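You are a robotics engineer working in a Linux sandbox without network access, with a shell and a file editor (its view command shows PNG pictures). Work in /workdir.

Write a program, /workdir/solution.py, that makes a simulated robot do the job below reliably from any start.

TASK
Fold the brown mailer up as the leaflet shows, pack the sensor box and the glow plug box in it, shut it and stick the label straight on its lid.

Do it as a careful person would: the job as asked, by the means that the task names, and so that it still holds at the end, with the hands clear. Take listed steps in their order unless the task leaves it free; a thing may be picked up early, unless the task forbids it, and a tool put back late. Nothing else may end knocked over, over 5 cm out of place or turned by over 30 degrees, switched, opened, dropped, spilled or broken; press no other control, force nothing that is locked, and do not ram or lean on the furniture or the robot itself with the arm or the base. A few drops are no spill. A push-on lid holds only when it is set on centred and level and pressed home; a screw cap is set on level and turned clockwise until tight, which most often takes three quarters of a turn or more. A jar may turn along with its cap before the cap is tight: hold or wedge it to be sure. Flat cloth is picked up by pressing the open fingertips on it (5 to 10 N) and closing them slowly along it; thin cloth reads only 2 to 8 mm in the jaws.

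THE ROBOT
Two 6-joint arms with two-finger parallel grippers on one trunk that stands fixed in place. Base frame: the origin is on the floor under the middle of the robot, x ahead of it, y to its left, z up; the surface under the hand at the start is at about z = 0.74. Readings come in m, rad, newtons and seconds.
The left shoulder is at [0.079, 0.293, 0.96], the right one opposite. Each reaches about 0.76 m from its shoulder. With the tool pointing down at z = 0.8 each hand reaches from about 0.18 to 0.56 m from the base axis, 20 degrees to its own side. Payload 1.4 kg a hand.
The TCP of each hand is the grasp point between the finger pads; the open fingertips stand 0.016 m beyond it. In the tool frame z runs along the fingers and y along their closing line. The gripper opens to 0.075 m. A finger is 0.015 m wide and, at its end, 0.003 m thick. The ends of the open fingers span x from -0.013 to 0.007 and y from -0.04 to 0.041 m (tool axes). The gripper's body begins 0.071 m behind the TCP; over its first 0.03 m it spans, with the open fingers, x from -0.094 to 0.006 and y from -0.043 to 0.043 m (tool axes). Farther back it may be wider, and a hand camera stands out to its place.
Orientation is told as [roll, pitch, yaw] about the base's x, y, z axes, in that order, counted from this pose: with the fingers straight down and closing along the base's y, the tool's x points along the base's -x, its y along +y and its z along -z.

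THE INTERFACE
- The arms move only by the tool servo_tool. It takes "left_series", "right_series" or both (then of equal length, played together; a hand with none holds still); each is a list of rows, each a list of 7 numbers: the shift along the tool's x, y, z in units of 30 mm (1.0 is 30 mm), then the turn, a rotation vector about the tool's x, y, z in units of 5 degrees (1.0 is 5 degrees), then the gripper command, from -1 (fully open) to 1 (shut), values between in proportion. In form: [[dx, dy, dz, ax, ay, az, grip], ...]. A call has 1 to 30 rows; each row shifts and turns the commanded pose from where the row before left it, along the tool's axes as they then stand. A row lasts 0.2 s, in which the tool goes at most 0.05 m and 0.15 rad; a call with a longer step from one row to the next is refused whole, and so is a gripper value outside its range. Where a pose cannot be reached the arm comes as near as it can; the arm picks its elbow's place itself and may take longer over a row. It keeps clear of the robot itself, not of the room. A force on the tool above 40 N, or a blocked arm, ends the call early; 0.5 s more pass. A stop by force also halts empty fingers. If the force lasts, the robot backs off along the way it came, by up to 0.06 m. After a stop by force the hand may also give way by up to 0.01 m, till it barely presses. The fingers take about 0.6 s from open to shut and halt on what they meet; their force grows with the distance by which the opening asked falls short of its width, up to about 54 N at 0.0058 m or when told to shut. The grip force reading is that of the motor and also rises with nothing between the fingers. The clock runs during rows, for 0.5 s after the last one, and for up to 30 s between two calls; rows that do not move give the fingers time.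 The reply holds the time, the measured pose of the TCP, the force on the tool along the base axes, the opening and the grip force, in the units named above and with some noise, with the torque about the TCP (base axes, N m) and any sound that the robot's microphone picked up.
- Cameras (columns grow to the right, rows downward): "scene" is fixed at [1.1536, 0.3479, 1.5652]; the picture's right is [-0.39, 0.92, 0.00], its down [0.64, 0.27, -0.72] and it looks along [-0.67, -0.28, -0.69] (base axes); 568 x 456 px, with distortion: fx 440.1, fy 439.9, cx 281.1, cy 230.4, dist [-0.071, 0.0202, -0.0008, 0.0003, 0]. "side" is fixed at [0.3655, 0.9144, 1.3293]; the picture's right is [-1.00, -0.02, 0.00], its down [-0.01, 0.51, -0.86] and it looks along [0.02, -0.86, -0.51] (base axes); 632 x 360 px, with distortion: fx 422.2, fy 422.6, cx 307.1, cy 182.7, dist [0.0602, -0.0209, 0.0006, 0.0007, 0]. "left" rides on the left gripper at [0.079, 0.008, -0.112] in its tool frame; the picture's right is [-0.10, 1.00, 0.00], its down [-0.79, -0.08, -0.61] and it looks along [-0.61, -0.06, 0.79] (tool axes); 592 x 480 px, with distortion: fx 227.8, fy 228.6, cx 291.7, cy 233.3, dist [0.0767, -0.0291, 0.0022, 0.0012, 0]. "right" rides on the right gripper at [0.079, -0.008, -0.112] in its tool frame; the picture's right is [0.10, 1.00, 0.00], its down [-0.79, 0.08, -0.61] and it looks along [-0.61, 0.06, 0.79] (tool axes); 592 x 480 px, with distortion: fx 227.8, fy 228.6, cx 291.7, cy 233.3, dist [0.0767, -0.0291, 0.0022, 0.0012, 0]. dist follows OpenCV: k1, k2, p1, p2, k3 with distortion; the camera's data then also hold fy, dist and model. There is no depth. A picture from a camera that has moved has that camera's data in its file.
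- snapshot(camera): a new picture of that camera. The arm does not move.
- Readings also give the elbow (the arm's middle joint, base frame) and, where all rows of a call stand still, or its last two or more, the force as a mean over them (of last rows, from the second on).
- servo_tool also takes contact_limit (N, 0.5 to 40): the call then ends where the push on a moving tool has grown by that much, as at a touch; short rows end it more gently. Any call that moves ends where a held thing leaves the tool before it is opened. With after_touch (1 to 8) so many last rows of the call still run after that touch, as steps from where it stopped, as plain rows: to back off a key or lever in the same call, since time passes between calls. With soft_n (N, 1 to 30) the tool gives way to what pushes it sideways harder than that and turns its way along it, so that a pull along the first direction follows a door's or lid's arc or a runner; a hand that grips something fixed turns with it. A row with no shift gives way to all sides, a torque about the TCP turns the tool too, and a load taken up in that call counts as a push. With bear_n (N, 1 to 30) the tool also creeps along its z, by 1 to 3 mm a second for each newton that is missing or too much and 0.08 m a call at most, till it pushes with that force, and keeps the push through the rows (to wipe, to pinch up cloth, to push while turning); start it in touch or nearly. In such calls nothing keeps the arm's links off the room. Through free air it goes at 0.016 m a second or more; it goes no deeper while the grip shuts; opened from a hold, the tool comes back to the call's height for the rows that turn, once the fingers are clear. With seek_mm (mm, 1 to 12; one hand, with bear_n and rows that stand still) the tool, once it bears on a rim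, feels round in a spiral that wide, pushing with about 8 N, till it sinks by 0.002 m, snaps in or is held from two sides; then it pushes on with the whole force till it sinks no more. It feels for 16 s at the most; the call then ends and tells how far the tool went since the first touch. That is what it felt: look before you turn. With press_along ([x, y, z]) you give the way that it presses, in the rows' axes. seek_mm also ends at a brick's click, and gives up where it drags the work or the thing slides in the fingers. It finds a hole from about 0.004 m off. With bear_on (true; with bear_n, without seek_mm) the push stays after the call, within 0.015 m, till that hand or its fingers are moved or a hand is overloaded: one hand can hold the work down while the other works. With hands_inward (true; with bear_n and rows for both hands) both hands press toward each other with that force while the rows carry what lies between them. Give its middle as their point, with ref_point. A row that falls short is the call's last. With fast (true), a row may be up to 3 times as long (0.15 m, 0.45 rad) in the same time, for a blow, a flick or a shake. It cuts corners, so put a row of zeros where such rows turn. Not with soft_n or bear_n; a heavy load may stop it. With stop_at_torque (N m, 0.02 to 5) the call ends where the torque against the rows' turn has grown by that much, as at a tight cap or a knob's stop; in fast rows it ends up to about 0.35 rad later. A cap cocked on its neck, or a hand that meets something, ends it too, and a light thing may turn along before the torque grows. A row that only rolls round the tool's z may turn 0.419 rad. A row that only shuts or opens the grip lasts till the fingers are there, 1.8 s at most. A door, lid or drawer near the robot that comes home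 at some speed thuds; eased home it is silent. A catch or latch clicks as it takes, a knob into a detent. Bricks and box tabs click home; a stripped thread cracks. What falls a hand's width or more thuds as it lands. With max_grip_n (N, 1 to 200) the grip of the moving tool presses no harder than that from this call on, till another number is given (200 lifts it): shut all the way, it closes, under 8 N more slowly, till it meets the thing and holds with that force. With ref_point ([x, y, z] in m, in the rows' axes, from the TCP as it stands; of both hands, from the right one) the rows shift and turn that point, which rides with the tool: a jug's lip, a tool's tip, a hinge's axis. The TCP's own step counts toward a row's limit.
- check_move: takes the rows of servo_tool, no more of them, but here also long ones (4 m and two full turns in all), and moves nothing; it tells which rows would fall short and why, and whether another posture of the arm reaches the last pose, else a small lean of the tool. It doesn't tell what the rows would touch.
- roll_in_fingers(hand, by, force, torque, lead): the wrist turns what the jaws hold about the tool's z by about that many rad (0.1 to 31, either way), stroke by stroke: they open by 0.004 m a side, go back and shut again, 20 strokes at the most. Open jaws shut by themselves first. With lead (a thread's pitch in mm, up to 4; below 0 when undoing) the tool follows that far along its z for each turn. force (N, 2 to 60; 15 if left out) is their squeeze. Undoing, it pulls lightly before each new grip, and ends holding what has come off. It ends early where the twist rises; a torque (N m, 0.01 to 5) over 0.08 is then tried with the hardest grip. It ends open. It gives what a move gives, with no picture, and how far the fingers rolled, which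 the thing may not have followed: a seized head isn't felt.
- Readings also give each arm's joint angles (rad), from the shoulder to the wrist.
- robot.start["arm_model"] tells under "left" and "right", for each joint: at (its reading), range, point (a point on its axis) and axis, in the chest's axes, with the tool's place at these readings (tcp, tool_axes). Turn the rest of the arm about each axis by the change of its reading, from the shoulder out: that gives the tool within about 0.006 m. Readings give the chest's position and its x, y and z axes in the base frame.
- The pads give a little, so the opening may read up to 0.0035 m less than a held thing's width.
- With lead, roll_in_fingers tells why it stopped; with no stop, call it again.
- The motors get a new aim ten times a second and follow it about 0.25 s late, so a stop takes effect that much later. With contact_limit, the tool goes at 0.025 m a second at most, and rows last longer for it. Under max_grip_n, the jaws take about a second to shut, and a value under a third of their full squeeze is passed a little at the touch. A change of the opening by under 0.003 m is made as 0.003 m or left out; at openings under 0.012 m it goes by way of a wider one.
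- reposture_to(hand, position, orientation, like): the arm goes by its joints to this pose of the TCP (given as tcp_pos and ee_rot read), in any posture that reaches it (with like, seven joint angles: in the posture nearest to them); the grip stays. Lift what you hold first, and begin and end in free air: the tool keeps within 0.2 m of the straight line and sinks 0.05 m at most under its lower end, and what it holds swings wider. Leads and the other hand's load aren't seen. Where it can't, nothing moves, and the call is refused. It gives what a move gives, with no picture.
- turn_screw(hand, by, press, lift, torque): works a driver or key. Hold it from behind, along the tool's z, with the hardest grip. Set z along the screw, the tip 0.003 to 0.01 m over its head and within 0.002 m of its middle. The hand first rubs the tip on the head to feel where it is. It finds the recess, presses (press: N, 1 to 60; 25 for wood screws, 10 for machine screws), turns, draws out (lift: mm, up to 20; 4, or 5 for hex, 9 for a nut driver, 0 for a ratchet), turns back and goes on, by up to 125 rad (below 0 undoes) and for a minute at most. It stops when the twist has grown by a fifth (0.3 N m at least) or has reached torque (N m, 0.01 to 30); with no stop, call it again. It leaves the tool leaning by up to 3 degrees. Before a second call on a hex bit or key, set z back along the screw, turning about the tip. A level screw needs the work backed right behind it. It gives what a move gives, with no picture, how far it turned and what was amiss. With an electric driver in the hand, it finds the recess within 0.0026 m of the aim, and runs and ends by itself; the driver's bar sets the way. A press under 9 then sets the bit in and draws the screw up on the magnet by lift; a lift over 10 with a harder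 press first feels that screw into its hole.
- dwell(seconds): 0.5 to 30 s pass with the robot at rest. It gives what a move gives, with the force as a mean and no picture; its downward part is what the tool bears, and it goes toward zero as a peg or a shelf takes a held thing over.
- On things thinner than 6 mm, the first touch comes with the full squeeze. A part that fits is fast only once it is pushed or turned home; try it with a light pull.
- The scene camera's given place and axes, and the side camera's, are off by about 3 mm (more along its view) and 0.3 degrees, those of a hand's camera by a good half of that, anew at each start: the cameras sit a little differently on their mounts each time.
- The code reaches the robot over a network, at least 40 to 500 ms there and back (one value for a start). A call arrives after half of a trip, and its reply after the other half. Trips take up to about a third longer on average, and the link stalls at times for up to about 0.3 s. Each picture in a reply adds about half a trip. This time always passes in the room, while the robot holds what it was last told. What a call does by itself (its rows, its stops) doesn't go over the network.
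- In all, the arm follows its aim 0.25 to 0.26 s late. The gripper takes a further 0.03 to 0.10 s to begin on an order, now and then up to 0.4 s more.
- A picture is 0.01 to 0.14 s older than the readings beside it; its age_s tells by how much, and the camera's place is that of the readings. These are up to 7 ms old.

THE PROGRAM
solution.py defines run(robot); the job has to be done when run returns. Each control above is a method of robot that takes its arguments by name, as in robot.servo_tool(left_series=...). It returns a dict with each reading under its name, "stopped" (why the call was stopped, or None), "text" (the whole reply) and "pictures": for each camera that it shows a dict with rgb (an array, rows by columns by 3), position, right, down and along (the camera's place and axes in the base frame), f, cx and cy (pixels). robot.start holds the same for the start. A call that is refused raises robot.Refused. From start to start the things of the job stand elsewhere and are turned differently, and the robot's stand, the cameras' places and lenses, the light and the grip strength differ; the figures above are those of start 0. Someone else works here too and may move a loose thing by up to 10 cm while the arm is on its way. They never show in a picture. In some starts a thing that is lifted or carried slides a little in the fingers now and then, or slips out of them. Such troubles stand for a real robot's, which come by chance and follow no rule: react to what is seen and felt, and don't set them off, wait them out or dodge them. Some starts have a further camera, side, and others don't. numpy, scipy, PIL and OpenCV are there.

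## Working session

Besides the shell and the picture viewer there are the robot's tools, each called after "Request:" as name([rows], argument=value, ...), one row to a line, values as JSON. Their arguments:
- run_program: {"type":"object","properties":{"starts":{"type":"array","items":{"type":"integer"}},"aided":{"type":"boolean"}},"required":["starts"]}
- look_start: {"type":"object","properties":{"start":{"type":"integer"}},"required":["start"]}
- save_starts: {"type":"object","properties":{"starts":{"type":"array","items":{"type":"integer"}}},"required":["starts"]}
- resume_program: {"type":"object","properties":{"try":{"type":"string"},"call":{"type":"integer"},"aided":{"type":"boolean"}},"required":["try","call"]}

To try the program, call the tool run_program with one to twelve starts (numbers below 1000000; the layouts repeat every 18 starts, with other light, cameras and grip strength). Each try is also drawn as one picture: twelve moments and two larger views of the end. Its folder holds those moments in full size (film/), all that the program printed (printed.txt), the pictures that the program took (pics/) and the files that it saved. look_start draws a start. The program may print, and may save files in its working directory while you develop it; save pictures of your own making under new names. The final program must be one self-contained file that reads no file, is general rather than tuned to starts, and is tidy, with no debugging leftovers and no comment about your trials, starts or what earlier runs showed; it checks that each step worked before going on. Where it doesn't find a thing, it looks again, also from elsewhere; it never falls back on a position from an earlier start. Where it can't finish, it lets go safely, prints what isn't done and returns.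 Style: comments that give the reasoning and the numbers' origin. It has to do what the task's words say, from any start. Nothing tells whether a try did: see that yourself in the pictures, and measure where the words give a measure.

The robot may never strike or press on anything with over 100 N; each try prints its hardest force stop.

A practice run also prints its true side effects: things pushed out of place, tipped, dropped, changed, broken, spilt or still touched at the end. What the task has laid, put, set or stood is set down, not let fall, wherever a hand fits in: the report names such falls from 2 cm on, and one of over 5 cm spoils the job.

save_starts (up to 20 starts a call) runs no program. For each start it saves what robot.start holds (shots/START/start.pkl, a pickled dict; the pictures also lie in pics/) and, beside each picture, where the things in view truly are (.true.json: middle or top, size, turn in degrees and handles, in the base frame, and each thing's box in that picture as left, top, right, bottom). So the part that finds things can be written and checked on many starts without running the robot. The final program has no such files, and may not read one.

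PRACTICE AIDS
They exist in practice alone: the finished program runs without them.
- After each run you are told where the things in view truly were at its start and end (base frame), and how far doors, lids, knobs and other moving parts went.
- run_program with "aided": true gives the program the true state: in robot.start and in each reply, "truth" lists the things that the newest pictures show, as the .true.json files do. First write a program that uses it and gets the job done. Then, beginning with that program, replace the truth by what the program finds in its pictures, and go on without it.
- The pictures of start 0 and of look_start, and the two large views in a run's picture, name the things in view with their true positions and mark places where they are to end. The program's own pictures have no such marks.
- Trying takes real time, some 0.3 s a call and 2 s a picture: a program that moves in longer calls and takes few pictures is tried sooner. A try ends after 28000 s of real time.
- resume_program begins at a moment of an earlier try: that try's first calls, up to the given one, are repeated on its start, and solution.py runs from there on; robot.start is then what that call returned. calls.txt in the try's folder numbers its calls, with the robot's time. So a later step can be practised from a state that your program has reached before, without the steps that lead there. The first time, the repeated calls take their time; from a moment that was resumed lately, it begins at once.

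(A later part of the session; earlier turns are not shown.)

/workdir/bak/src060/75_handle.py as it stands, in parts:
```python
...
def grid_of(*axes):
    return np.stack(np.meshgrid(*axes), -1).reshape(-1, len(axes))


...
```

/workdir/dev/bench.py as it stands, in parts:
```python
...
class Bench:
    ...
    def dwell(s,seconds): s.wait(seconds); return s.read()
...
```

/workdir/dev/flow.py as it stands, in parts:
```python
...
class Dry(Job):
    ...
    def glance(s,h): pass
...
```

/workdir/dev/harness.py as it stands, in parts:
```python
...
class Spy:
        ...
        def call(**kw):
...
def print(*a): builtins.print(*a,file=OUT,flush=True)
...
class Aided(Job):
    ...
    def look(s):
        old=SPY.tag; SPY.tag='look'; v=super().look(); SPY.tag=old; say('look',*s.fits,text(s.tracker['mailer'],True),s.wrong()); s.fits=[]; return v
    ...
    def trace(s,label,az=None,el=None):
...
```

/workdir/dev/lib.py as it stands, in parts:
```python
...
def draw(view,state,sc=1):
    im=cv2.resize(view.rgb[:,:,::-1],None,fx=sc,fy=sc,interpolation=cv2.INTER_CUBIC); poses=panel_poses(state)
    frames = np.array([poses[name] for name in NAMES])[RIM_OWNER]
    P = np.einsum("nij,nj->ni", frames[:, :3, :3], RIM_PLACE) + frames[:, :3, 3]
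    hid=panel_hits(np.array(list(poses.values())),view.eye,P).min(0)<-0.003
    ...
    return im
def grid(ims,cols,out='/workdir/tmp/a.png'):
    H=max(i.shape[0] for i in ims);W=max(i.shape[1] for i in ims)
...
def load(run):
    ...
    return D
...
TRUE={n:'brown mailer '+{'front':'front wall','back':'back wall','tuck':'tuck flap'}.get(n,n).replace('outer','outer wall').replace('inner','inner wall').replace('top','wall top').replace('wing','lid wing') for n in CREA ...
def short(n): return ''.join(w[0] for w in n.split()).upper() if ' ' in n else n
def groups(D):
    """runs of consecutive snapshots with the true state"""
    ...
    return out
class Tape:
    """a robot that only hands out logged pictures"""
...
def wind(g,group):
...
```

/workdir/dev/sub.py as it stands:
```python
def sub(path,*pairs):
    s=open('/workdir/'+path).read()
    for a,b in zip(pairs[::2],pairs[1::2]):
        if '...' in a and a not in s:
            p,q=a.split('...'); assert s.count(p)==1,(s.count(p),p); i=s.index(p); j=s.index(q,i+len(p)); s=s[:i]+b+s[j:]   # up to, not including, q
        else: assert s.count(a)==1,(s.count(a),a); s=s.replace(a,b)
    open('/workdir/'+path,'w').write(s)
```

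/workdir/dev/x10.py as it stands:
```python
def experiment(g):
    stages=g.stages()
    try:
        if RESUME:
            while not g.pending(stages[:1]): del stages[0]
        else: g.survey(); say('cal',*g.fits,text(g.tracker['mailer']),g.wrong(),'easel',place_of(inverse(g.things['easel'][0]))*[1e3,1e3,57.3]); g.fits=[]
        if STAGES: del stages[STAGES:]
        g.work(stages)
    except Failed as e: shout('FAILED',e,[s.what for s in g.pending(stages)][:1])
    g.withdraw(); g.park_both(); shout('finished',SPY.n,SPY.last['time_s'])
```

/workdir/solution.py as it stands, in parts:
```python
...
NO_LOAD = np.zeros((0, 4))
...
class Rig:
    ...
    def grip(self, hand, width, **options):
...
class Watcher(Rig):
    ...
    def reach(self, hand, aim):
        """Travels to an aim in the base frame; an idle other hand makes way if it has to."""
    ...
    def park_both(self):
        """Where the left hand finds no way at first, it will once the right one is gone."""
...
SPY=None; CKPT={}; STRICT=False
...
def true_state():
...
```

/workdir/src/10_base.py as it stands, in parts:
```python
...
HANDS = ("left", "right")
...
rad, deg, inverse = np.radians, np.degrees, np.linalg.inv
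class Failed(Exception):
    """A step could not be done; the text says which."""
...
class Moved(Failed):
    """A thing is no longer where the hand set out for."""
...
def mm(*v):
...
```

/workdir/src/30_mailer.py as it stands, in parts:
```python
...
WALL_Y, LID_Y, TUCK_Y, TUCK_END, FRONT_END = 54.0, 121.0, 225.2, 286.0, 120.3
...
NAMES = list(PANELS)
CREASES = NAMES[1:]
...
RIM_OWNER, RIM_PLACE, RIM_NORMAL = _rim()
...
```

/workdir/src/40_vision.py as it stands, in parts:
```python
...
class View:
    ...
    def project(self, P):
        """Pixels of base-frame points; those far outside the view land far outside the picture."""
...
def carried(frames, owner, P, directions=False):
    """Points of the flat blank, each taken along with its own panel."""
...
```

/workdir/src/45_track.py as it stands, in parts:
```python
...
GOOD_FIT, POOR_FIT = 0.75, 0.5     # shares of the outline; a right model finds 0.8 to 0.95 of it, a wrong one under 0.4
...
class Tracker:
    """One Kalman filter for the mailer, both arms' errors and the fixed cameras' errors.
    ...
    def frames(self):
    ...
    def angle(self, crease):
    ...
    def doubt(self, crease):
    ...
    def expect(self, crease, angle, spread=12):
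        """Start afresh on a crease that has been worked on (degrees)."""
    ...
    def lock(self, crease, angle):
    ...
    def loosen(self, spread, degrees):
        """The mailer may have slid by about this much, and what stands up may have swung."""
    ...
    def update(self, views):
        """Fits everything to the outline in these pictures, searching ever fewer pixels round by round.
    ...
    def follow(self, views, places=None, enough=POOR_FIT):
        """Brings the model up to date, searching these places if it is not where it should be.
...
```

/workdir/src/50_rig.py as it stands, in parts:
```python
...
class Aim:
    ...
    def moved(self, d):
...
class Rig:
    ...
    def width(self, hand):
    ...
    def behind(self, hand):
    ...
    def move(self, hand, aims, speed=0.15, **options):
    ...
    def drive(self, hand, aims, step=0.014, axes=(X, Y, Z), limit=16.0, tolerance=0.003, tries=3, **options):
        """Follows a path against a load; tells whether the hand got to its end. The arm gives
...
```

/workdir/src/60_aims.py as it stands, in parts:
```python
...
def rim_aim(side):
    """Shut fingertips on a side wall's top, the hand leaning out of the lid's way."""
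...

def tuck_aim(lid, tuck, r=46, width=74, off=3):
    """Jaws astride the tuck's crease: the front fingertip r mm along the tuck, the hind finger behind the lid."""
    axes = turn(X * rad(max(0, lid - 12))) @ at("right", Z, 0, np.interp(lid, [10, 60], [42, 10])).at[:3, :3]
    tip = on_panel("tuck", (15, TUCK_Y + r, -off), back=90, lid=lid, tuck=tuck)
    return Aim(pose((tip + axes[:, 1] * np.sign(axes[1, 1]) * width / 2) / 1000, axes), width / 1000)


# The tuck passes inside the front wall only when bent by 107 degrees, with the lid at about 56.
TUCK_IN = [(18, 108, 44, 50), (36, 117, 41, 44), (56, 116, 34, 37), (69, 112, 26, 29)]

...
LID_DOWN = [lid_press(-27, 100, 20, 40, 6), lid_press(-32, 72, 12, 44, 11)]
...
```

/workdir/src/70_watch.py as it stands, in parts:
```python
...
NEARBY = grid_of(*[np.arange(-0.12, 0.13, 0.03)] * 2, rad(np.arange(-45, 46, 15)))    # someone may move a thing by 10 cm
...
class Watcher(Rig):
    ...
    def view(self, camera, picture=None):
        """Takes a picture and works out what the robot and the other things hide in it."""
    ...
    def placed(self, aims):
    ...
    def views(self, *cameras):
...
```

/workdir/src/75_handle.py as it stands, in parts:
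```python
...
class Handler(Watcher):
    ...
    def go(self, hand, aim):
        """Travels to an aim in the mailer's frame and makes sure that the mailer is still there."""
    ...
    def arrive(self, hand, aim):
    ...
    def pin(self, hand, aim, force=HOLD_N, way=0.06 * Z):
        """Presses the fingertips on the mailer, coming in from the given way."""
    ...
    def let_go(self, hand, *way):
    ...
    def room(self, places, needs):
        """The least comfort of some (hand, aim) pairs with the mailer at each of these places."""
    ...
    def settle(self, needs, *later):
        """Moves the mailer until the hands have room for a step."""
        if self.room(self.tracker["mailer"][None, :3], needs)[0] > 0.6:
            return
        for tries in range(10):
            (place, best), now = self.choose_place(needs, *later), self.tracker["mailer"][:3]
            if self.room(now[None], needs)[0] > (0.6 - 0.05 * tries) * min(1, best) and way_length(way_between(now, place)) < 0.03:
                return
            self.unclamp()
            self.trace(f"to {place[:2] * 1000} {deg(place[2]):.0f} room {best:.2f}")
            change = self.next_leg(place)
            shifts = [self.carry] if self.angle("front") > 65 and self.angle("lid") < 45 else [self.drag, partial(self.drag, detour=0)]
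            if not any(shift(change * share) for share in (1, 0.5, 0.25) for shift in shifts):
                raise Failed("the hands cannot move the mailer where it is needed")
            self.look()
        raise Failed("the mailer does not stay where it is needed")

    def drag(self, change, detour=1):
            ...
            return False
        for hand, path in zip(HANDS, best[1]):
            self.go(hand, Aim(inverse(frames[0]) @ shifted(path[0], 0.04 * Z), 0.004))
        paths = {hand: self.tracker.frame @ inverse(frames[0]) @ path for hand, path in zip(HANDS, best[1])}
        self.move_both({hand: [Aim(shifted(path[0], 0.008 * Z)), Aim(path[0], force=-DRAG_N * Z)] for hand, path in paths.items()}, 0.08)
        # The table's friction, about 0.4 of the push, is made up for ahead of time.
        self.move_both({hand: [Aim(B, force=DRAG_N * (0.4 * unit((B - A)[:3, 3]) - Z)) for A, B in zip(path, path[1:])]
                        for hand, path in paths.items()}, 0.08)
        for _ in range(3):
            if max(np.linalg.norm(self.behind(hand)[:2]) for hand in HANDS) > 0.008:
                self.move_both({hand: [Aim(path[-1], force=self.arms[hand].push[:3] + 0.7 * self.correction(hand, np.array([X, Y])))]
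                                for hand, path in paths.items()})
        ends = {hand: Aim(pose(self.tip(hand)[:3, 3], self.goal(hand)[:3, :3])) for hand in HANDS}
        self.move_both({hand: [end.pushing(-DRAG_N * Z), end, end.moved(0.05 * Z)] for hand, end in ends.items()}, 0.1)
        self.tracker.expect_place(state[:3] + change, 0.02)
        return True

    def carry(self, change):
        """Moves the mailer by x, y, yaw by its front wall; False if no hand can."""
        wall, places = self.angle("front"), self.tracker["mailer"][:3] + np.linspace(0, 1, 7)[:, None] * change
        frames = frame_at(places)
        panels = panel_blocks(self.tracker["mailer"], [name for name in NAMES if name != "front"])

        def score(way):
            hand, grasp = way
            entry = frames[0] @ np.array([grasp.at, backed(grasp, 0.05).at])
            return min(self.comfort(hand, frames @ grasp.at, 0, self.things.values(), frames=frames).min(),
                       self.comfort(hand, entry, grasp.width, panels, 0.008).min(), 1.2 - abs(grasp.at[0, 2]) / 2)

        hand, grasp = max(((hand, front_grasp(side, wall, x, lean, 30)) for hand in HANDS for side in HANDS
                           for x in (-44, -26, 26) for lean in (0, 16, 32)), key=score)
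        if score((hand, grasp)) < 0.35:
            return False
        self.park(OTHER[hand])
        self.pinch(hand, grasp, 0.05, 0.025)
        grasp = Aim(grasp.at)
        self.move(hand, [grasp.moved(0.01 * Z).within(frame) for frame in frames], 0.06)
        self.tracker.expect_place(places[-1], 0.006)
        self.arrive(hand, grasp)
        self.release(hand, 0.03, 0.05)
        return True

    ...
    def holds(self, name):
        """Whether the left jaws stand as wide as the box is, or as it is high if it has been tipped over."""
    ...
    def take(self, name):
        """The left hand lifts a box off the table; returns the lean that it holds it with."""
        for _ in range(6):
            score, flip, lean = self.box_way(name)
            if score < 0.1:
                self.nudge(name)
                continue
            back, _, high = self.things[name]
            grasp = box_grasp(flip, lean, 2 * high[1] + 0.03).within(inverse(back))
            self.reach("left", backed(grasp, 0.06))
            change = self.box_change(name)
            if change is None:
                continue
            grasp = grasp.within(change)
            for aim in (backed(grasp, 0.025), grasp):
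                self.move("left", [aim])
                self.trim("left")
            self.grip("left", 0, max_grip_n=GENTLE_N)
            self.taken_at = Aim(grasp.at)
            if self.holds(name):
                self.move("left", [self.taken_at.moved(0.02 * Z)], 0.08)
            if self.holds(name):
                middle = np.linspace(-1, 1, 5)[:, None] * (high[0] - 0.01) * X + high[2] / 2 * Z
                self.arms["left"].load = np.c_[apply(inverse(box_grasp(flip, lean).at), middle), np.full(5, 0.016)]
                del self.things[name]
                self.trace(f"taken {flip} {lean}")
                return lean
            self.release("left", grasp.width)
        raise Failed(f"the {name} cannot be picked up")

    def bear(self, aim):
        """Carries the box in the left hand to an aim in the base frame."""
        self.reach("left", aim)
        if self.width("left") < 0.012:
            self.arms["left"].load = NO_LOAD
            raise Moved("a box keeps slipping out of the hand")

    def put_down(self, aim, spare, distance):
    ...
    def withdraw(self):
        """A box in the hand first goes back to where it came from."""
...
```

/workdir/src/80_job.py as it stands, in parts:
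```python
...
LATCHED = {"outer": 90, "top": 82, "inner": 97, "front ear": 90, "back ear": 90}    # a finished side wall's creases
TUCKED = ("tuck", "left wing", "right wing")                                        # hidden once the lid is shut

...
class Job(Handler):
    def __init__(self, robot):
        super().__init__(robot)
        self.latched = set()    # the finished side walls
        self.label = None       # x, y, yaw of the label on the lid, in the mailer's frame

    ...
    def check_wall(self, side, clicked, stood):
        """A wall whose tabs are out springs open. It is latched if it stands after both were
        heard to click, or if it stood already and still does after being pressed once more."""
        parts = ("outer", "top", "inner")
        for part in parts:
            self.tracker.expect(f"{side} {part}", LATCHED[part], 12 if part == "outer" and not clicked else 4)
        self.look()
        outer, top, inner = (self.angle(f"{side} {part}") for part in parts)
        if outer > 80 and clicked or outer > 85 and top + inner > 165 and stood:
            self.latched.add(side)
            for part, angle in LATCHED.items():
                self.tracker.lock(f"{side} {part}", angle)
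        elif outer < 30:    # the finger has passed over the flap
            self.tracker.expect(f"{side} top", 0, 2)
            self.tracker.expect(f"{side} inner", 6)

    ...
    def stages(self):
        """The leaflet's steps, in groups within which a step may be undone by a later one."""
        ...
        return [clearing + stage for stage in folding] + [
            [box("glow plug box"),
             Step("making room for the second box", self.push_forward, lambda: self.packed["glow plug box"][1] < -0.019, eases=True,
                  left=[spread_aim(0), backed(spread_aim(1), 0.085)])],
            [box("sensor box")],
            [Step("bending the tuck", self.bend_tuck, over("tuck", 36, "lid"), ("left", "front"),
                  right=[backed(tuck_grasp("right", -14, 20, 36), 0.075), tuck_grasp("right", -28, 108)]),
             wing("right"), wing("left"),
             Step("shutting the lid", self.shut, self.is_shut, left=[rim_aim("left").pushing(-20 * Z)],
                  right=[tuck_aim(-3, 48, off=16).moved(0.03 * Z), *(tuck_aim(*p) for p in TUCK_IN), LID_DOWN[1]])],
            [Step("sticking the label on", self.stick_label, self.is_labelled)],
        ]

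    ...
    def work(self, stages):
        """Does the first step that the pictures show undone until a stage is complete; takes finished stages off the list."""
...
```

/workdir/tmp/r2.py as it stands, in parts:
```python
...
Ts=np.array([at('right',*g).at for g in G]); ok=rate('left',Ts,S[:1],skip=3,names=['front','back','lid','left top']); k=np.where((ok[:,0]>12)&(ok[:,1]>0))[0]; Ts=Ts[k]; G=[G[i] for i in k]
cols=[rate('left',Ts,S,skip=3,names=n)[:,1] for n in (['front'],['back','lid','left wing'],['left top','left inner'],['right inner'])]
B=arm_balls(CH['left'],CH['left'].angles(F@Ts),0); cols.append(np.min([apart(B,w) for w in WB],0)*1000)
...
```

```bash
cd /workdir && cat > tmp/c23.py <<'E'
import sys; sys.path.insert(0,'/workdir/dev')
from lib import *
# replay looks, zoomed overlay of the result: run call...
D=load(sys.argv[1]); g=Job(Tape(D)); tr=g.tracker; ims=[]
Tracker.note=lambda s,*a: (abs(a[1]-a[2])>7 or a[4]>6) and print('  sweep %s %.0f -> %.0f lead %.1f doubt %.1f'%a)
for n in map(int,sys.argv[2:]):
    G=next(G for G in groups(D) if G['n']>=n); ck=max((s for s in D['ckpt'].values() if s['n']<=n),key=lambda s:s['n']); g.__dict__.update(ck['extra']); tr.locked=set(ck['locked'])
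    e=G['snaps'][0]; tr.x,tr.cov=e['x'].copy(),e['cov'].copy()
    if os.environ.get('LOCK'): tr.lock('front',90); tr.lock('back',90)
    V=[g.view(c) for c in wind(g,G)]
    print(n,'%.2f'%tr.follow(V,tr['mailer'][:3]+NEARBY),{short(c):(round(tr.angle(c)),round(tr.doubt(c),1)) for c in CREASES if c not in tr.locked})
    for v in V:
        im=draw(v,tr['mailer'],3); uv=v.project(carried(tr.frames,RIM_OWNER,RIM_PLACE))*3; lo=(uv.min(0)-30).clip(0).astype(int); hi=(uv.max(0)+30).astype(int); im=im[lo[1]:hi[1],lo[0]:hi[0]]
        s=420/max(im.shape[:2]); im=cv2.resize(im,None,fx=s,fy=s,interpolation=cv2.INTER_AREA); ims.append(im[::-1,::-1] if v.camera in HANDS else im)
grid(ims,len(V))
E
LOCK=1 python3 tmp/c23.py 066_start100 868;  python3 tmp/c23.py 066_start100 868 950
```

```text
  sweep lid 90 -> 87 lead 53.4 doubt 12.3
868 1.00 {'lid': (83, np.float64(0.5)), 'tuck': (92, np.float64(0.5)), 'LW': (90, np.float64(4.7)), 'RW': (90, np.float64(4.7))}
  sweep lid 90 -> 84 lead 44.3 doubt 12.3
868 1.00 {'front': (90, np.float64(0.4)), 'back': (92, np.float64(0.2)), 'lid': (83, np.float64(0.5)), 'tuck': (92, np.float64(0.5)), 'LW': (90, np.float64(4.7)), 'RW': (90, np.float64(4.7))}
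950 0.97 {'front': (90, np.float64(0.3)), 'back': (92, np.float64(0.3)), 'lid': (87, np.float64(0.4))}
```

View /workdir/tmp/a.png

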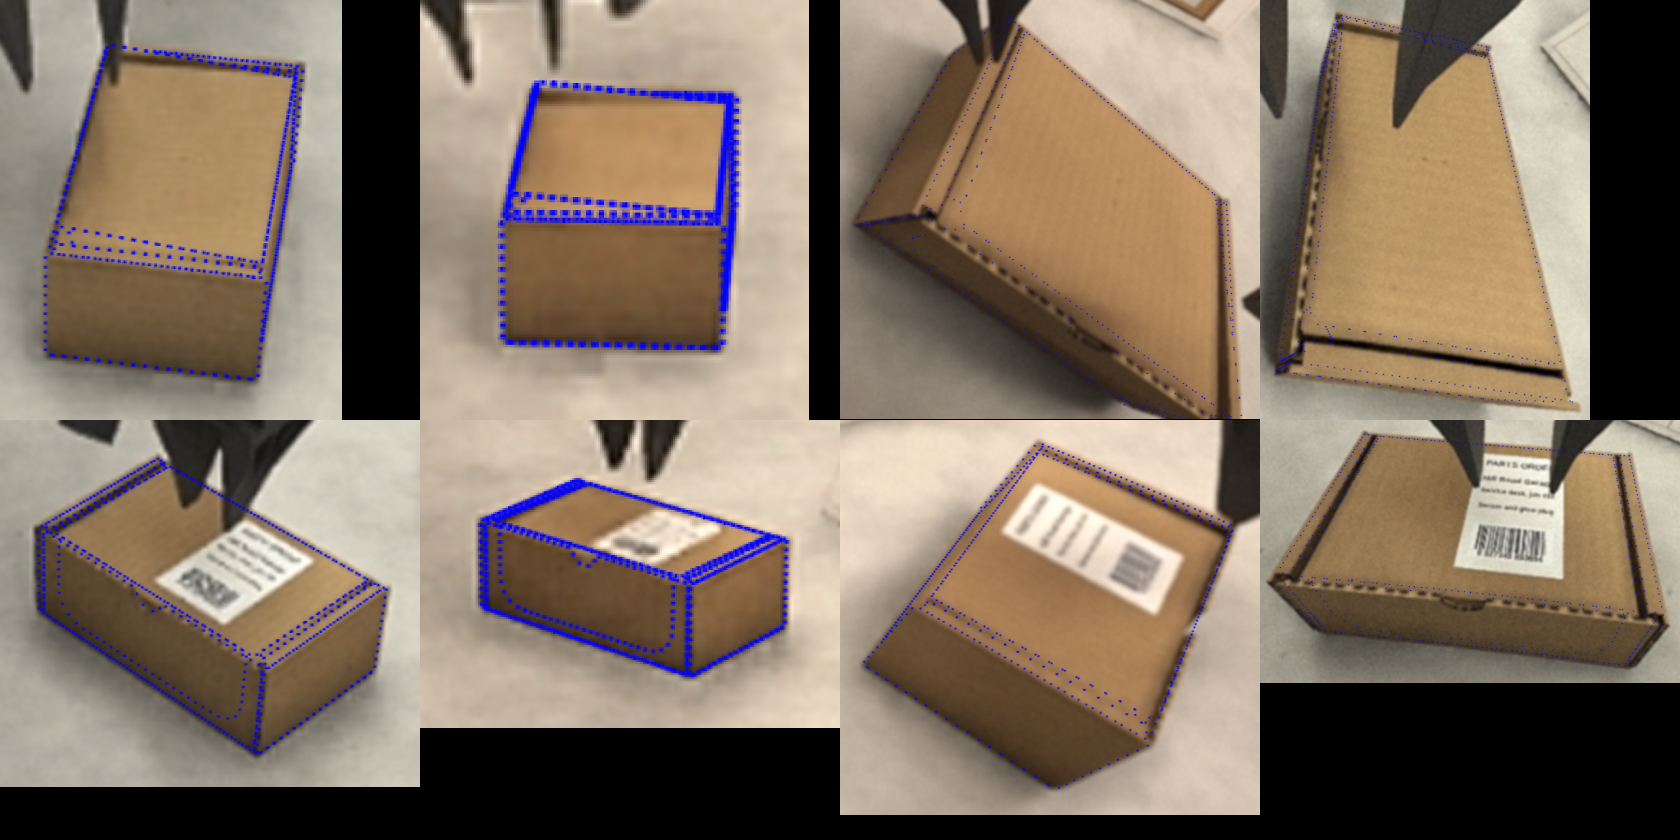

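```bash
cd /workdir && cat > tmp/c24.py <<'E'
import sys; sys.path.insert(0,'/workdir/dev')
from lib import *
D=load(sys.argv[1]); g=Job(Tape(D)); tr=g.tracker; ck=list(D['ckpt'].values())[0]; g.__dict__.update(ck['extra'])
for cams in [c.split(',') for c in sys.argv[3:]]:
    first=True; out=[]; last=None
    for G in groups(D):
        if G['tag']!='film' or G['n']>int(sys.argv[2]): continue
        e=G['snaps'][0]; t=[deg(G['true'][3+CREASES.index(c)]) for c in('lid','tuck')]
        if first: tr.x,tr.cov=e['x'].copy(),e['cov'].copy(); tr.locked=set(ck['locked']); tr.lock('front',90); tr.lock('back',90); first=False
        tr.loosen(0.0015,1); tr.expect('lid',tr.angle('lid')+2,8); tr.expect('tuck',tr.angle('tuck')+4,8)
        f=tr.follow([g.view(c) for c in wind(g,G) if c in cams]); out.append('%.0f/%.0f:%+.0f/%+.0f(%.0f)'%(*t,tr.angle('lid')-t[0],tr.angle('tuck')-t[1],f*10))
    print(cams,*out)
E
python3 tmp/c24.py 067_start112 897 scene,side,left scene,left left scene
```

```text
['scene', 'side', 'left'] -1/41:-1/+0(10) -1/41:-1/+0(10) -1/41:-1/-2(10) -0/43:-1/+1(10) -0/43:-2/+1(10) 2/45:-1/-2(10) 6/53:-0/-1(10) 6/55:-0/-1(10) 8/60:-0/-0(10) 10/65:+0/-0(10) 13/67:+0/-1(10) 16/69:+1/-2(10) 17/73:+1/-2(10) 18/77:+0/-3(9) 7/72:+0/-0(10) 6/72:-0/-0(9) 6/78:-1/-0(10) 5/94:-2/-2(10) 5/97:-3/-2(10) -2/109:-5/-3(10) -2/109:-5/-3(10) -11/115:-6/-4(10) -11/115:-5/-3(10) -5/115:-5/-2(10) 21/115:-10/-15(9) 33/115:-3/-1(9) 13/68:+19/+50(1)
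['scene', 'left'] -1/41:-0/-2(10) -1/41:-1/-1(10) -1/41:-1/-2(10) -0/43:-1/-2(10) -0/43:-1/-2(10) 2/45:-0/-2(10) 6/53:-0/-1(10) 6/55:-0/-1(10) 8/60:-0/-0(10) 10/65:+0/-0(10) 13/67:+0/-0(10) 16/69:+0/-2(10) 17/73:+0/-1(9) 18/77:+0/-0(9) 7/72:-0/-0(10) 6/72:-1/+0(10) 6/78:-1/+1(10) 5/94:-2/-3(10) 5/97:-3/+1(10) -2/109:-5/+1(10) -2/109:-5/+3(10) -11/115:-5/+0(10) -11/115:-5/+1(10) -5/115:-5/+2(10) 21/115:-11/+13(9) 33/115:-4/+0(10) 13/68:+18/+51(2)
['left'] -1/41:-0/-1(10) -1/41:-0/-2(10) -1/41:-0/-1(10) -0/43:-0/-1(10) -0/43:-1/-1(10) 2/45:-1/-1(10) 6/53:-0/-1(10) 6/55:-0/-1(10) 8/60:-0/-0(10) 10/65:-0/-0(10) 13/67:+0/+5(9) 16/69:+0/+1(9) 17/73:-0/+4(9) 18/77:-0/+0(9) 7/72:-0/+0(9) 6/72:-1/+0(10) 6/78:-1/+1(9) 5/94:-3/+3(9) 5/97:-3/+4(10) -2/109:-5/-0(10) -2/109:-5/+1(10) -11/115:-5/-2(9) -11/115:-5/-1(9) -5/115:-5/+3(10) 21/115:-4/+7(9) 33/115:-4/-0(9) 13/68:+18/+51(3)
['scene'] -1/41:-1/+4(10) -1/41:-1/+73(10) -1/41:-0/+76(10) -0/43:-1/+72(10) -0/43:-0/+73(10) 2/45:+1/+73(10) 6/53:+1/+5(10) 6/55:+1/-1(10) 8/60:+1/-3(10) 10/65:+2/-3(10) 13/67:+2/-3(10) 16/69:+2/+2(10) 17/73:+2/-3(10) 18/77:+2/-3(10) 7/72:+2/+5(9) 6/72:+1/+6(10) 6/78:+1/+0(10) 5/94:-0/-10(9) 5/97:-1/+0(9) -2/109:-2/-6(10) -2/109:-3/-1(10) -11/115:-5/-0(10) -11/115:-7/+1(10) -5/115:-5/+2(10) 21/115:-9/-13(10) 33/115:-3/-2(10) 13/68:+19/+49(0)
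```

```bash
cd /workdir && cat > tmp/e.py <<'E'
import sys; sys.path.insert(0,'/workdir/dev')
from sub import sub
sub('src/60_aims.py','def tuck_aim(lid, tuck, r=46,','def tuck_aim(lid, tuck, r=42,','TUCK_IN = [(18, 108, 44, 50),','TUCK_IN = [(8, 108, 42, 50),',
'def ridge_aim(side):...def box_grasp','')
sub('src/80_job.py','    def tuck_in(self):...    # -------------------------------------------------------------- the label','''    def push_tuck(self, lid, tuck, *jaws, limit):
        """One short push on the tuck, and a look at it; returns the angle that the lid has come to."""
        self.drive("right", self.placed([tuck_aim(lid, tuck, *jaws)]), limit=limit, tries=1)
        self.tracker.loosen(0.0015, 1)
        self.tracker.expect("lid", lid, 8)
        self.tracker.expect("tuck", tuck, 8)
        if self.tracker.follow(self.views()) <= POOR_FIT:
            raise Moved("the mailer slips away")
        tip = inverse(self.tracker.frames[NAMES.index("tuck")]) @ self.tip("right")
        along = tip[1, 3] + abs(tip[1, 1]) * self.width("right") / 2
        self.trace(f"tuck {lid:.0f}/{tuck:.0f} seen {self.angle('lid'):.0f}/{self.angle('tuck'):.0f} r {along * 1000 - TUCK_Y:.0f}", 0)
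        if not TUCK_Y + 10 < along * 1000 < TUCK_END + 2:
            raise Failed("the finger slides off the tuck")
        return self.angle("lid")

    def tuck_in(self):
        lid, now = self.angle("lid"), self.angle("tuck")
        first = tuck_aim(lid, now, off=16)
        self.go("right", first.moved(0.03 * Z))
        self.arrive("right", first)
        # Both creases give under the one finger, so it has to go along with the lid as that is seen to lean.
        for tuck in np.arange(98, now, -7)[::-1]:
            lid = self.push_tuck(lid + np.interp(tuck, [70, 90], [3, 0]), tuck, limit=4)
        for least, *rest in TUCK_IN[:2]:
            lid = self.push_tuck(max(least, lid + 2), *rest, limit=7)
        if self.angle("tuck") < 103:
            raise Failed("the tuck does not bend far enough to pass inside the front wall")
        self.drive("right", self.placed([tuck_aim(*p) for p in TUCK_IN[2:]]), limit=8, tries=2)
        self.trace("pinch", 90, 3)

    def shut(self):
        again = self.angle("lid") > 66 and self.angle("tuck") > 78
        if again:
            self.go("right", LID_DOWN[0].moved(0.03 * Z))
        else:
            self.pin("left", rim_aim("left"), 20, mm(-25, 0, 35))
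            self.tuck_in()
        self.move("right", self.placed(LID_DOWN), 0.05)
        self.trace("shut", 90, 3)
        self.robot.dwell(seconds=28)
        self.let_go("right", 0.05 * Z)
        if not again:
            self.let_go("left", mm(-25, 0, 35))
        for crease in SHUT:
            self.tracker.expect(crease, 90, 12 if crease == "lid" else 4)
        self.look()
        # Seen along the front wall, a shut lid may read 7 degrees open; then a second pressing has to do.
        self.closed = self.angle("lid") > (79 if again else 85) and self.angle("tuck") > 78
        if self.closed:
            for crease in SHUT:
                self.tracker.lock(crease, 90)

''','TUCKED = ("tuck", "left wing", "right wing")                                        # hidden once the lid is shut','SHUT = ("lid", "tuck", "left wing", "right wing")                                   # all square once the lid is shut',
'self.shut, self.is_shut,','self.shut, lambda: self.closed,',
'        self.label = None ','        self.closed = False     # whether the lid has been seen shut\n        self.label = None ',
'''                self.tracker.lock(f"{side} {part}", angle)
''','''                self.tracker.lock(f"{side} {part}", angle)
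            for wall in ("front", "back"):      # held upright by their ears
                self.tracker.lock(wall, 90)
''')
sub('src/75_handle.py','''for x in (-44, -26, 26) for lean in (0, 16, 32)), key=score)''','''for x, lean in [*grid_of((-44, -26, 26), (0, 16, 32)), (-62, 45), (-70, 55)]), key=score)''',
'''                raise Failed("the hands cannot move the mailer where it is needed")
''','''                if self.room(now[None], needs)[0] > 0.15:
                    return
                raise Failed("the hands cannot move the mailer where it is needed")
''','''            if self.holds(name):
                self.move("left", [self.taken_at.moved(0.02 * Z)], 0.08)
            if self.holds(name):
''','''            if self.holds(name) and self.move("left", [self.taken_at.moved(0.02 * Z)], 0.08) and self.holds(name):
''')
E
python3 tmp/e.py; for r in 063_start32 065_start104 065_start42 066_start100 066_start112 066_start117 066_start116; do python3 - $r <<'E'
import sys; sys.path.insert(0,'/workdir/dev')
from lib import *
D=load(sys.argv[1]); A=np.array([deg(G['true'][[3+CREASES.index(c) for c in('front','back','left inner','right inner')]]) for G in groups(D) if TRUE['back'] in G['fresh'] and TRUE['front'] in G['fresh']])
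for k in ((A[:,2]>88)&(A[:,3]<88),A[:,3]>88): print(A[k,:2].min(0),A[k,:2].max(0),end=' | ')
print()
E
done
```

```text
[89.6 87.9] [91.  88.5] | [88.6 89.1] [90.6 91.1] | 
[89.9 87.9] [90.6 88.4] | [89.3 88.2] [91.  91.1] | 
[89.6 87.9] [91.1 88.5] | [89.  88.2] [91. 91.] | 
[89.5 88. ] [89.6 88.5] | [89.2 88.2] [90.4 91.1] | 
[89.4 87.9] [90.3 88.3] | [88.5 88. ] [90.5 90.6] | 
[90.1 87.9] [90.2 88.5] | [88.7 89.1] [90. 91.] | 
[89.3 87.9] [89.4 88.4] | [89.2 89.2] [91.1 91.1] | 
```

```bash
cd /workdir && cat > tmp/e.py <<'E'
import sys; sys.path.insert(0,'/workdir/dev')
from sub import sub
sub('src/80_job.py','self.tracker.lock(wall, 90)','self.tracker.lock(wall, 89)')
sub('src/75_handle.py','''        self.reach("left", aim)
        if self.width("left") < 0.012:
            self.arms["left"].load = NO_LOAD
            raise Moved("a box keeps slipping out of the hand")
''','''        arrived = self.reach("left", aim)
        if not arrived:
            self.grip("left", 0)    # jaws that have just lost the box are still on their way
        if self.width("left") < 0.012:
            self.arms["left"].load = NO_LOAD
            raise Moved("a box keeps slipping out of the hand")
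        if not arrived and not self.reach("left", aim):
            raise Failed("the left arm is held up")
''')
E
python3 tmp/e.py; cat > dev/x11.py <<'E'
def experiment(g):
    g.clamped=None; g.closed=False; g.tracker.lock('front',89); g.tracker.lock('back',89); g.look()
    push=g.push_tuck
    def filmed(*a,**k):
        SPY.tag='film'
        try: return push(*a,**k)
        finally: x=true_state(); print('       true',*[f'{short(c)}={deg(x[3+CREASES.index(c)]):.0f}' for c in ('back','lid','tuck')])
    g.push_tuck=filmed
    g.work(g.stages()[-2:-1])
    g.withdraw(); g.park_both()
E
python3 dev/build.py dev/x11.py 066_start112 777 && grep -c "def filmed" solution.py
```

```text
resume [777]
1
```

Request:
resume_program(try="066_start112", call=777, aided=true)

```text
start 112: the program ran to its end; ended at 1127 s after 98 calls; force stops 0; side effects: none; picture: runs/068_start112/film.png
truly, at the start (base frame, m): brown mailer middle [0.407, 0.008, 0.741], turned -65.0 degrees; sensor box middle [0.34, 0.43, 0.75], turned -40.0 degrees; brown mailer inside top [0.41, 0.01, 0.743], turned -65.0 degrees; glow plug box middle [0.443, 0.278, 0.749], turned -174.0 degrees; label middle [0.366, -0.357, 0.815], turned -97.0 degrees; brown mailer left inner wall middle [0.323, 0.19, 0.741], turned to 0.0 degrees (shut 90.0, open 0.0); brown mailer left wall top middle [0.338, 0.157, 0.741], turned to 0.0 degrees (shut 90.0, open 0.0); brown mailer left outer wall middle [0.353, 0.123, 0.741], turned to -0.0 degrees (shut 90.0, open 0.0); brown mailer front wall middle [0.327, -0.028, 0.741], turned to 0.0 degrees (shut 90.0, open 0.0); brown mailer left back ear middle [0.437, 0.148, 0.741], turned to 0.0 degrees (shut 90.0, open 0.0); brown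 mailer right front ear middle [0.376, -0.131, 0.741], turned to -0.0 degrees (shut 90.0, open 0.0); brown mailer left front ear middle [0.281, 0.075, 0.741], turned to -0.0 degrees (shut 90.0, open 0.0); brown mailer left lid wing middle [0.519, 0.178, 0.741], turned to 0.0 degrees (shut 90.0, open 0.0); brown mailer right outer wall middle [0.46, -0.107, 0.741], turned to -0.0 degrees (shut 90.0, open 0.0); brown mailer back wall middle [0.486, 0.045, 0.741], turned to -0.0 degrees (shut 90.0, open 0.0); brown mailer right wall top middle [0.475, -0.14, 0.741], turned to 0.0 degrees (shut 90.0, open 0.0)
truly, at the end (base frame, m): label middle [0.366, -0.357, 0.815], turned -97.0 degrees; label feeder middle [0.409, -0.362, 0.777], turned -97.0 degrees; brown mailer left wall top middle [0.394, 0.152, 0.809], turned to 78.8 degrees (shut 90.0, open 0.0); brown mailer left front ear middle [0.365, 0.159, 0.774], turned to 89.5 degrees (shut 90.0, open 0.0); brown mailer left outer wall middle [0.395, 0.155, 0.775], turned to 89.7 degrees (shut 90.0, open 0.0); brown mailer left inner wall middle [0.393, 0.148, 0.777], turned to 100.4 degrees (shut 90.0, open 0.0); brown mailer left lid wing middle [0.393, 0.141, 0.782], turned to 97.0 degrees (shut 90.0, open 0.0); brown mailer front wall middle [0.319, 0.078, 0.775], turned to 89.3 degrees (shut 90.0, open 0.0); brown mailer tuck flap middle [0.322, 0.077, 0.774], turned to 88.2 degrees (shut 90.0, open 0.0); brown mailer lid middle [0.372, 0.064, 0.806], turned to 91.5 degrees (shut 90.0, open 0.0); brown mailer right wall top middle [0.349, -0.023, 0.809], turned to 84.0 degrees (shut 90.0, open 0.0); brown mailer right outer wall middle [0.348, -0.026, 0.775], turned to 89.6 degrees (shut 90.0, open 0.0); brown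 mailer back wall middle [0.423, 0.051, 0.775], turned to 91.1 degrees (shut 90.0, open 0.0); brown mailer right inner wall middle [0.35, -0.019, 0.776], turned to 95.3 degrees (shut 90.0, open 0.0); brown mailer right lid wing middle [0.353, -0.013, 0.782], turned to 94.4 degrees (shut 90.0, open 0.0)
truly, parts that move: brown mailer left inner wall turns from 90 (shut) to 0 (open) degrees: 0 at the start, 0 to 100.5 on the way, 100.4 at the end; brown mailer left wall top turns from 90 (shut) to 0 (open) degrees: 0 at the start, 0 to 78.8 on the way, 78.8 at the end; brown mailer left outer wall turns from 90 (shut) to 0 (open) degrees: -0 at the start, -0 to 90.2 on the way, 89.7 at the end; brown mailer front wall turns from 90 (shut) to 0 (open) degrees: 0 at the start, 0 to 89.5 on the way, 89.3 at the end; brown mailer left back ear turns from 90 (shut) to 0 (open) degrees: 0 at the start, 0 to 89.7 on the way, 89.7 at the end; brown mailer right front ear turns from 90 (shut) to 0 (open) degrees: -0 at the start, -0 to 89.5 on the way, 89.5 at the end; brown mailer left front ear turns from 90 (shut) to 0 (open) degrees: -0 at the start, -0 to 89.7 on the way, 89.5 at the end; brown mailer left lid wing turns from 90 (shut) to 0 (open) degrees: 0 at the start, 0 to 97.1 on the way, 97 at the end
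```

```bash
cd /workdir; sed -E 's/l off\[[^]]*\] F\[[^]]*\]//; s/ +/ /g' runs/068_start112/full.txt | cut -c1-150 | tr '\n' '~' | sed 's/~ true/ true/g' | tr '~' '\n'
```

```text
[781 t=1024] look 0.95 (371,58,-105) front=90 back=90 tuck=41 LFE=90 LBE=90 LW=89 LO=90 LT=82 LI=97 RFE=90 RBE=90 RW=91 RO=90 RT=82 RI=97 !LW=89(97)
 == shutting the lid
[783 t=1027] glance left 1 PLACE(-0,-8,0.1) !LW=90(97)
[799 t=1041] tuck 2/42 seen 1/44 r 41 r off[-1. 1.2 0.4] F[-0.7 0.1 -0.2] w2.7/74.4 | (371,65,-105) tuck=45 LW=97 LT=79 LI=101 RW=94 true back=90 lid=1 tuck=45
[804 t=1044] tuck 4/49 seen 5/47 r 40 r off[-0.4 0.7 1.5] F[-0.4 -0.1 -0.1] w2.7/74.4 | lid=5 tuck=49 true back=91 lid=5 tuck=49
[810 t=1047] tuck 8/56 seen 8/57 r 42 r off[-0.9 -0.5 1.8] F[-1. -0.1 -1.2] w2.7/74.3 | tuck=59 true back=91 lid=8 tuck=59
[815 t=1049] tuck 11/63 seen 11/63 r 41 r off[-1. 0.3 2.3] F[-1.1 0. -1.5] w2.7/74.3 | lid=10 tuck=64 true back=91 lid=10 tuck=64
[820 t=1052] tuck 14/70 seen 14/70 r 40 r off[-0.4 -0.4 1. ] F[-1.2 0.1 -1.9] w2.7/74.3 | lid=14 tuck=70 true back=91 lid=14 tuck=70
[825 t=1054] tuck 16/77 seen 16/77 r 39 r off[-0.7 0.4 1.5] F[-1.3 0.2 -2.1] w2.7/74.4 | tuck=77 true back=91 lid=16 tuck=77
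[830 t=1056] tuck 17/84 seen 18/82 r 39 r off[-1. -2.1 0.5] F[-1.4 0.2 -2.4] w2.7/74.3 | lid=18 tuck=82 true back=91 lid=18 tuck=82
[836 t=1060] tuck 18/91 seen 19/90 r 38 r off[-1.6 -0.8 2.4] F[-1.8 0.9 -3.5] w2.7/74.4 | tuck=90 true back=91 lid=19 tuck=90
[841 t=1062] tuck 19/98 seen 21/96 r 37 r off[-1. -2.2 0.2] F[-1.7 1. -3.5] w2.7/74.4 | tuck=96 true back=91 lid=21 tuck=96
[847 t=1067] tuck 23/108 seen 19/109 r 47 r off[-0.9 -0.4 -2.1] F[-0.8 1.2 -2.6] w2.7/50.5 | tuck=111 true back=91 lid=20 tuck=111
[855 t=1073] tuck 36/117 seen 30/113 r 44 r off[-0.5 1.6 3.6] F[-0.9 1.2 -4. ] w2.7/44.4 | lid=31 tuck=115 true back=91 lid=31 tuck=115
[861 t=1083] pinch r off[1.1 0.1 -1.9] F[-0.1 1.8 -2.5] w2.7/30.2 | 
[862 t=1086] shut r off[5.1 -3.2 -5.5] F[ 0. 0. -11.] w2.7/42.6 | 
[869 t=1118] look 0.99 (372,59,-105) lid=89 tuck=88 LW=90 LT=82 LI=97 RW=90 !LW=90(97)
[873 t=1118] look 0.99 
== ckpt end call 875 t=1126
```

```bash
cd /workdir && cat dev/flow.py | cut -c1-260; cat tmp/all.sh
```

```text
"""Whole flow with an ideal robot and ideal outcomes: tests reach, room and routes only."""
import sys; sys.path.insert(0,'/workdir/dev')
from reach import *
EASEL=pickle.load(open('/workdir/tmp/easel.pkl','rb')) if os.path.exists('/workdir/tmp/easel.pkl') else {}
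class Ideal:
    Refused=RuntimeError
    def __init__(s,st): s.start=pickle.load(open(f'/workdir/shots/{st}/start.pkl','rb')); s.n=0; s.t=0; s.hit={}
    def servo_tool(s,**k):
        g=s.g; r={'stopped':None,'heard':'click'*int(abs(g.arms['left'].push[2]+16)*abs(g.arms['right'].push[2]+16)<1e-6)}; s.n+=1; s.t+=k.get('seconds',0)+0.75+0.2*max([len(v) for n,v in k.items() if 'series' in n]+[0])
        for h,a in g.arms.items():
            r[h+'_joint angles']=list(np.insert(a.q+a.bend(),2,0)); r[h+'_gripper_width']=max(a.width,g.boxw if h=='left' else 0); r[h+'_finger_force']=0
            for n in('feeder','easel'):
                c=clearance(g.balls(h),[g.things[n]])
                if c<0.008 and 'label' not in g.now: b=g.balls(h); k=n,h,''.join(w[0] for w in g.now.split()),'>'.join(f.name for f in traceback.extract_stack()[4:-2]),int(np.argmin(clearance((b[0][:,None],b[1][:,None]),[g.things[n]])))-len(b[1]); s.hit[k]=min
        return r
    dwell=servo_tool
class Dry(Job):
    boxw=0; now=''; verbose=False
    def look(s): pass
    def withdraw(s): raise KeyError()
    def glance(s,h): pass
    def find_label(s): pass
    def find_box(s,n): pass
    def review(s):
        for n in BOXES:
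            if n not in s.things and n not in s.packed: T=s.goal('left'); s.box(n,[*T[:2,3],0]); s.boxw=0
    def check_label(s):
        s.label=np.zeros(3); s.out+=' NOPEER-label'*(not s.peer("right", apply(s.tracker.frame, LABEL_SEAT[:3, 3]), range(90, 271, 30), (60, 78), 0.22))
    def box(s,n,p): s.things[n]=block(frame_at(p),BOXES[n]*[-.5,-.5,0],BOXES[n]*[.5,.5,1])
    def take(s,n): s.boxw=BOXES[n][1]; return super().take(n)
    def nudge(s,n): y=place_of(inverse(s.things[n][0]))[2]; super().nudge(n); s.box(n,[*s.goal('left')[:2,3]-[0.035,0],y]); s.out+=' draw%s'%(s.goal('left')[:2,3]*1000).round()
    def trace(s,l,*a):
        if l.startswith('=='): s.now=l[3:]
        if l.startswith('to '): s.out+=' |'+''.join(w[0] for w in s.now.split() if w!='the')+l[2:].replace('. ',' ').replace('.]','').replace('[','').replace('  ',' ').replace('room ','r').replace('r1.00','')
        if l.startswith('taken') and l[-2:]!=' 0': s.out+=' '+l
    def noisy(s,ok,k,c,a):
        if ok: g=s.mailer_gap(np.linspace(a,a+c,10)).min(); s.out+=' GAP%.0f'%(g*1000)*int(g<0.008); s.tracker.x[:3]+=s.rng.normal(size=3)*[k,k,k*8]
        else: s.out+=' no'
        return ok
    def drag(s,c,detour=1): a=s.tracker.x[:3].copy(); return s.noisy(super().drag(c,detour),0.005,c,a)
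    def carry(s,c): a=s.tracker.x[:3].copy(); return s.noisy(super().carry(c),0.003,c,a)
    def attempt(s,step,later):
        super().attempt(step,later); w=step.what; E=lambda **k:[s.tracker.expect(n.replace('_',' '),a,1) for n,a in k.items()]; side=w.split()[2]
        if 'lifting' in w: E(**{w[12:-12]:17})
        if 'packing' in w: s.packed[w[12:]]=[0,0,0]; s.boxw=0; s.out+=' NOPEER-box'*(not s.peer('left',s.tracker.frame[:3,3],range(90,271,30),(78,88),.3))
        if 'making' in w: s.packed['glow plug box']=[0,-0.03,0]
        if 'sticking' in w: s.out+=' '+str(s.label_way())
for st in map(int,sys.argv[1:]):
    r=Ideal(st); g=r.g=Dry(r); T=truth_of(st); P=lambda t:[*t['centre'][:2],rad(t['yaw'])]; g.tracker.x[:3]=P(T['brown mailer']); g.out=''; g.rng=np.random.default_rng(st); t0=time.time()
    for n in BOXES: g.box(n,P(T[n]))
    g.things['feeder']=feeder_of(st); g.things['easel']=EASEL.get(st) or block(frame_at([{8:0.62,9:0.66,11:0.68}.get(st,max(0.7,g.tracker.x[0]+0.3)),0,0])@pose(R=turn(Y*rad(36))),[0,-.21,0],[.01,.21,.33])
    try: g.work(g.stages())
    except Exception as e: e=e.__context__ or e; g.out+=' FAIL '+g.now+': '+repr(e)+' '+' '.join(f'{f.name}:{f.lineno}' for f in traceback.extract_tb(e.__traceback__)[2:])
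    print(st,'%d calls %.0fs cpu %.0f'%(r.n,r.t,time.time()-t0),r.hit or '',' '.join(g.out.replace('.5 ',' ').replace(']','').split()))
cd /workdir; (python3 dev/flow.py 0 1 2 3 4 5 6 7 8 > tmp/o1.txt 2>&1 & python3 dev/flow.py 9 10 11 12 13 14 15 16 17 > tmp/o2.txt 2>&1; wait); cat tmp/o1.txt tmp/o2.txt | cut -c1-500
```

```bash
cd /workdir && cat > tmp/e.py <<'E'
import sys; sys.path.insert(0,'/workdir/dev')
from sub import sub
sub('src/75_handle.py','''        for _ in range(3):
            if max(np.linalg.norm(self.behind(hand)[:2]) for hand in HANDS) > 0.008:
                self.move_both''','''        for _ in range(3):
            if max(np.linalg.norm(self.behind(hand)[:2]) for hand in HANDS) < 0.008:
                break
            with suppress(Failed):
                self.move_both''')
sub('dev/flow.py','    def glance(s,h): pass\n','''    def glance(s,h): pass
    def push_tuck(s,lid,tuck,*j,limit): s.drive("right", s.placed([tuck_aim(lid, tuck, *j)]), limit=limit, tries=1); s.tracker.expect('tuck',tuck,1); return lid
''')
E
python3 tmp/e.py; export OMP_NUM_THREADS=1; sh tmp/all.sh | sed -E 's/ \|[a-z]+ [-0-9 .r]+//g' | cut -c1-250
```

```text
0 485 calls 847s cpu 27  taken -1 30|lffe 387 0 -30 r1.30|frbe 450 0 -105 r1.30|bt 400 120 -85 r0.98(0, 1)
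1 481 calls 832s cpu 24  taken -1 10|llife 500 20 -70 r1.30|pgpb 437 120 -40 r1.30|bt 400 120 -85 r0.98(30, 1)
2 485 calls 843s cpu 26  taken 1 10|llife 475 -20 -75 r1.30|pgpb 400 60 -50 r1.30|sl 387 60 -105 r1.30(30, -1)
3 508 calls 886s cpu 33 |rfw 400 100 -40|frbe 425 140 -100 r1.16|pgpb 437 160 -35 r1.30taken 1 30|sl 375 60 -105 r1.30(-30, 1)
4 510 calls 886s cpu 30 |rbw 375 40 -10 r1.25|flbe 475 20 -70 r1.30|pgpb 400 100 -45 r1.30|sl 387 60 -105 r1.30(30, -1)
5 475 calls 834s cpu 27 |llife 475 -20 -75 r1.30|pgpb 412 80 -45 r1.30|sl 387 60 -105 r1.30(-30, 1)
6 544 calls 958s cpu 40  draw[599. 394.|lffe 387 40 -30 r1.30|rfw 400 80 -35 r1.30|frfe 500 120 -110 r1.30|pgpb 437 120 -40 r1.30|bt 387 180 -90 r1.21|sl 375 60 -105 r1.30no no(0, -1)
7 523 calls 930s cpu 34 |lffe 412 60 0 r1.22|rbw 375 60 -35 r0.77|llife 475 100 -70 r1.14|rrw 437 160 -110 r0.84|pgpb 437 120 -40 r1.30|flw 350 -40 -90 r1.16 (0, 1)
8 501 calls 877s cpu 33 |lffe 375 -20 -25 r1.08|llife 475 -20 -75 r1.30|pgpb 400 60 -50 r1.30|sl 387 60 -105 r1.30(0, -1)
9 493 calls 864s cpu 32 |lffe 387 20 -25 r1.30|lrife 487 60 -70 r1.30|pgpb 437 120 -40 r1.30taken -1 10|sl 387 60 -105 r1.30 (0, 1)
10 492 calls 873s cpu 31 |lffe 387 0 -30 r1.30|frbe 450 0 -105 r1.30|bt 400 120 -85 r0.98|slo 412 40 -55 r1.30 (0, -1)
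11 487 calls 856s cpu 31 GAP-1GAP-4GAP-4|frbe 425 160 -100 r1.12|bt 400 120 -85 r0.98|slo 387 40 -75 r1.30 (-30, 1)
12 496 calls 865s cpu 29  taken -1 30|lffe 437 60 -20 r1.30|frbe 425 120 -100 r1.19|bt 400 120 -85 r0.98|slo 412 40 -55 r1.30 no no(0, -1)
13 496 calls 860s cpu 35  taken -1 30|lffe 387 0 -30 r1.30|frfe 500 80 -110 r1.30|pgpb 412 80 -45 r1.30|sl 387 60 -105 r1.30no no(0, -1)
14 537 calls 946s cpu 38 |lffe 400 40 -5 r1.22|rfw 400 120 -40 no no no no no|llife 487 60 -70 r1.29|rrw 412 200 -105 r0.62|pgpb 437 160 -35 r1.30|frw 375 160 -75 r0.97(0, 1)
15 510 calls 895s cpu 32  taken 1 20|lffe 387 20 -35 r1.18|frfe 512 120 -115 r1.30|pgpb 437 120 -40 r1.30|bt 400 120 -85 r0.98|slo 412 40 -65 r1.30 (30, -1)
16 487 calls 843s cpu 24  taken -1 20|llife 475 -20 -75 r1.30|pgpb 400 60 -50 r1.30|sl 387 60 -105 r1.30(-30, 1)
17 491 calls 861s cpu 28 |llife 475 -20 -75 r1.30|pgpb 400 60 -50 r1.30|sl 387 60 -105 r1.30no no(30, -1)
```

```bash
cd /workdir && NOSIDE="103 106 116" python3 dev/build.py dev/x10.py && tail -3 solution.py | cut -c1-100 && grep -c "def push_tuck" solution.py
```

```text
resume []
NOSIDE=[0.0198, 0.2004, 0.0146]
STAGES=0
RESUME=''
1
```

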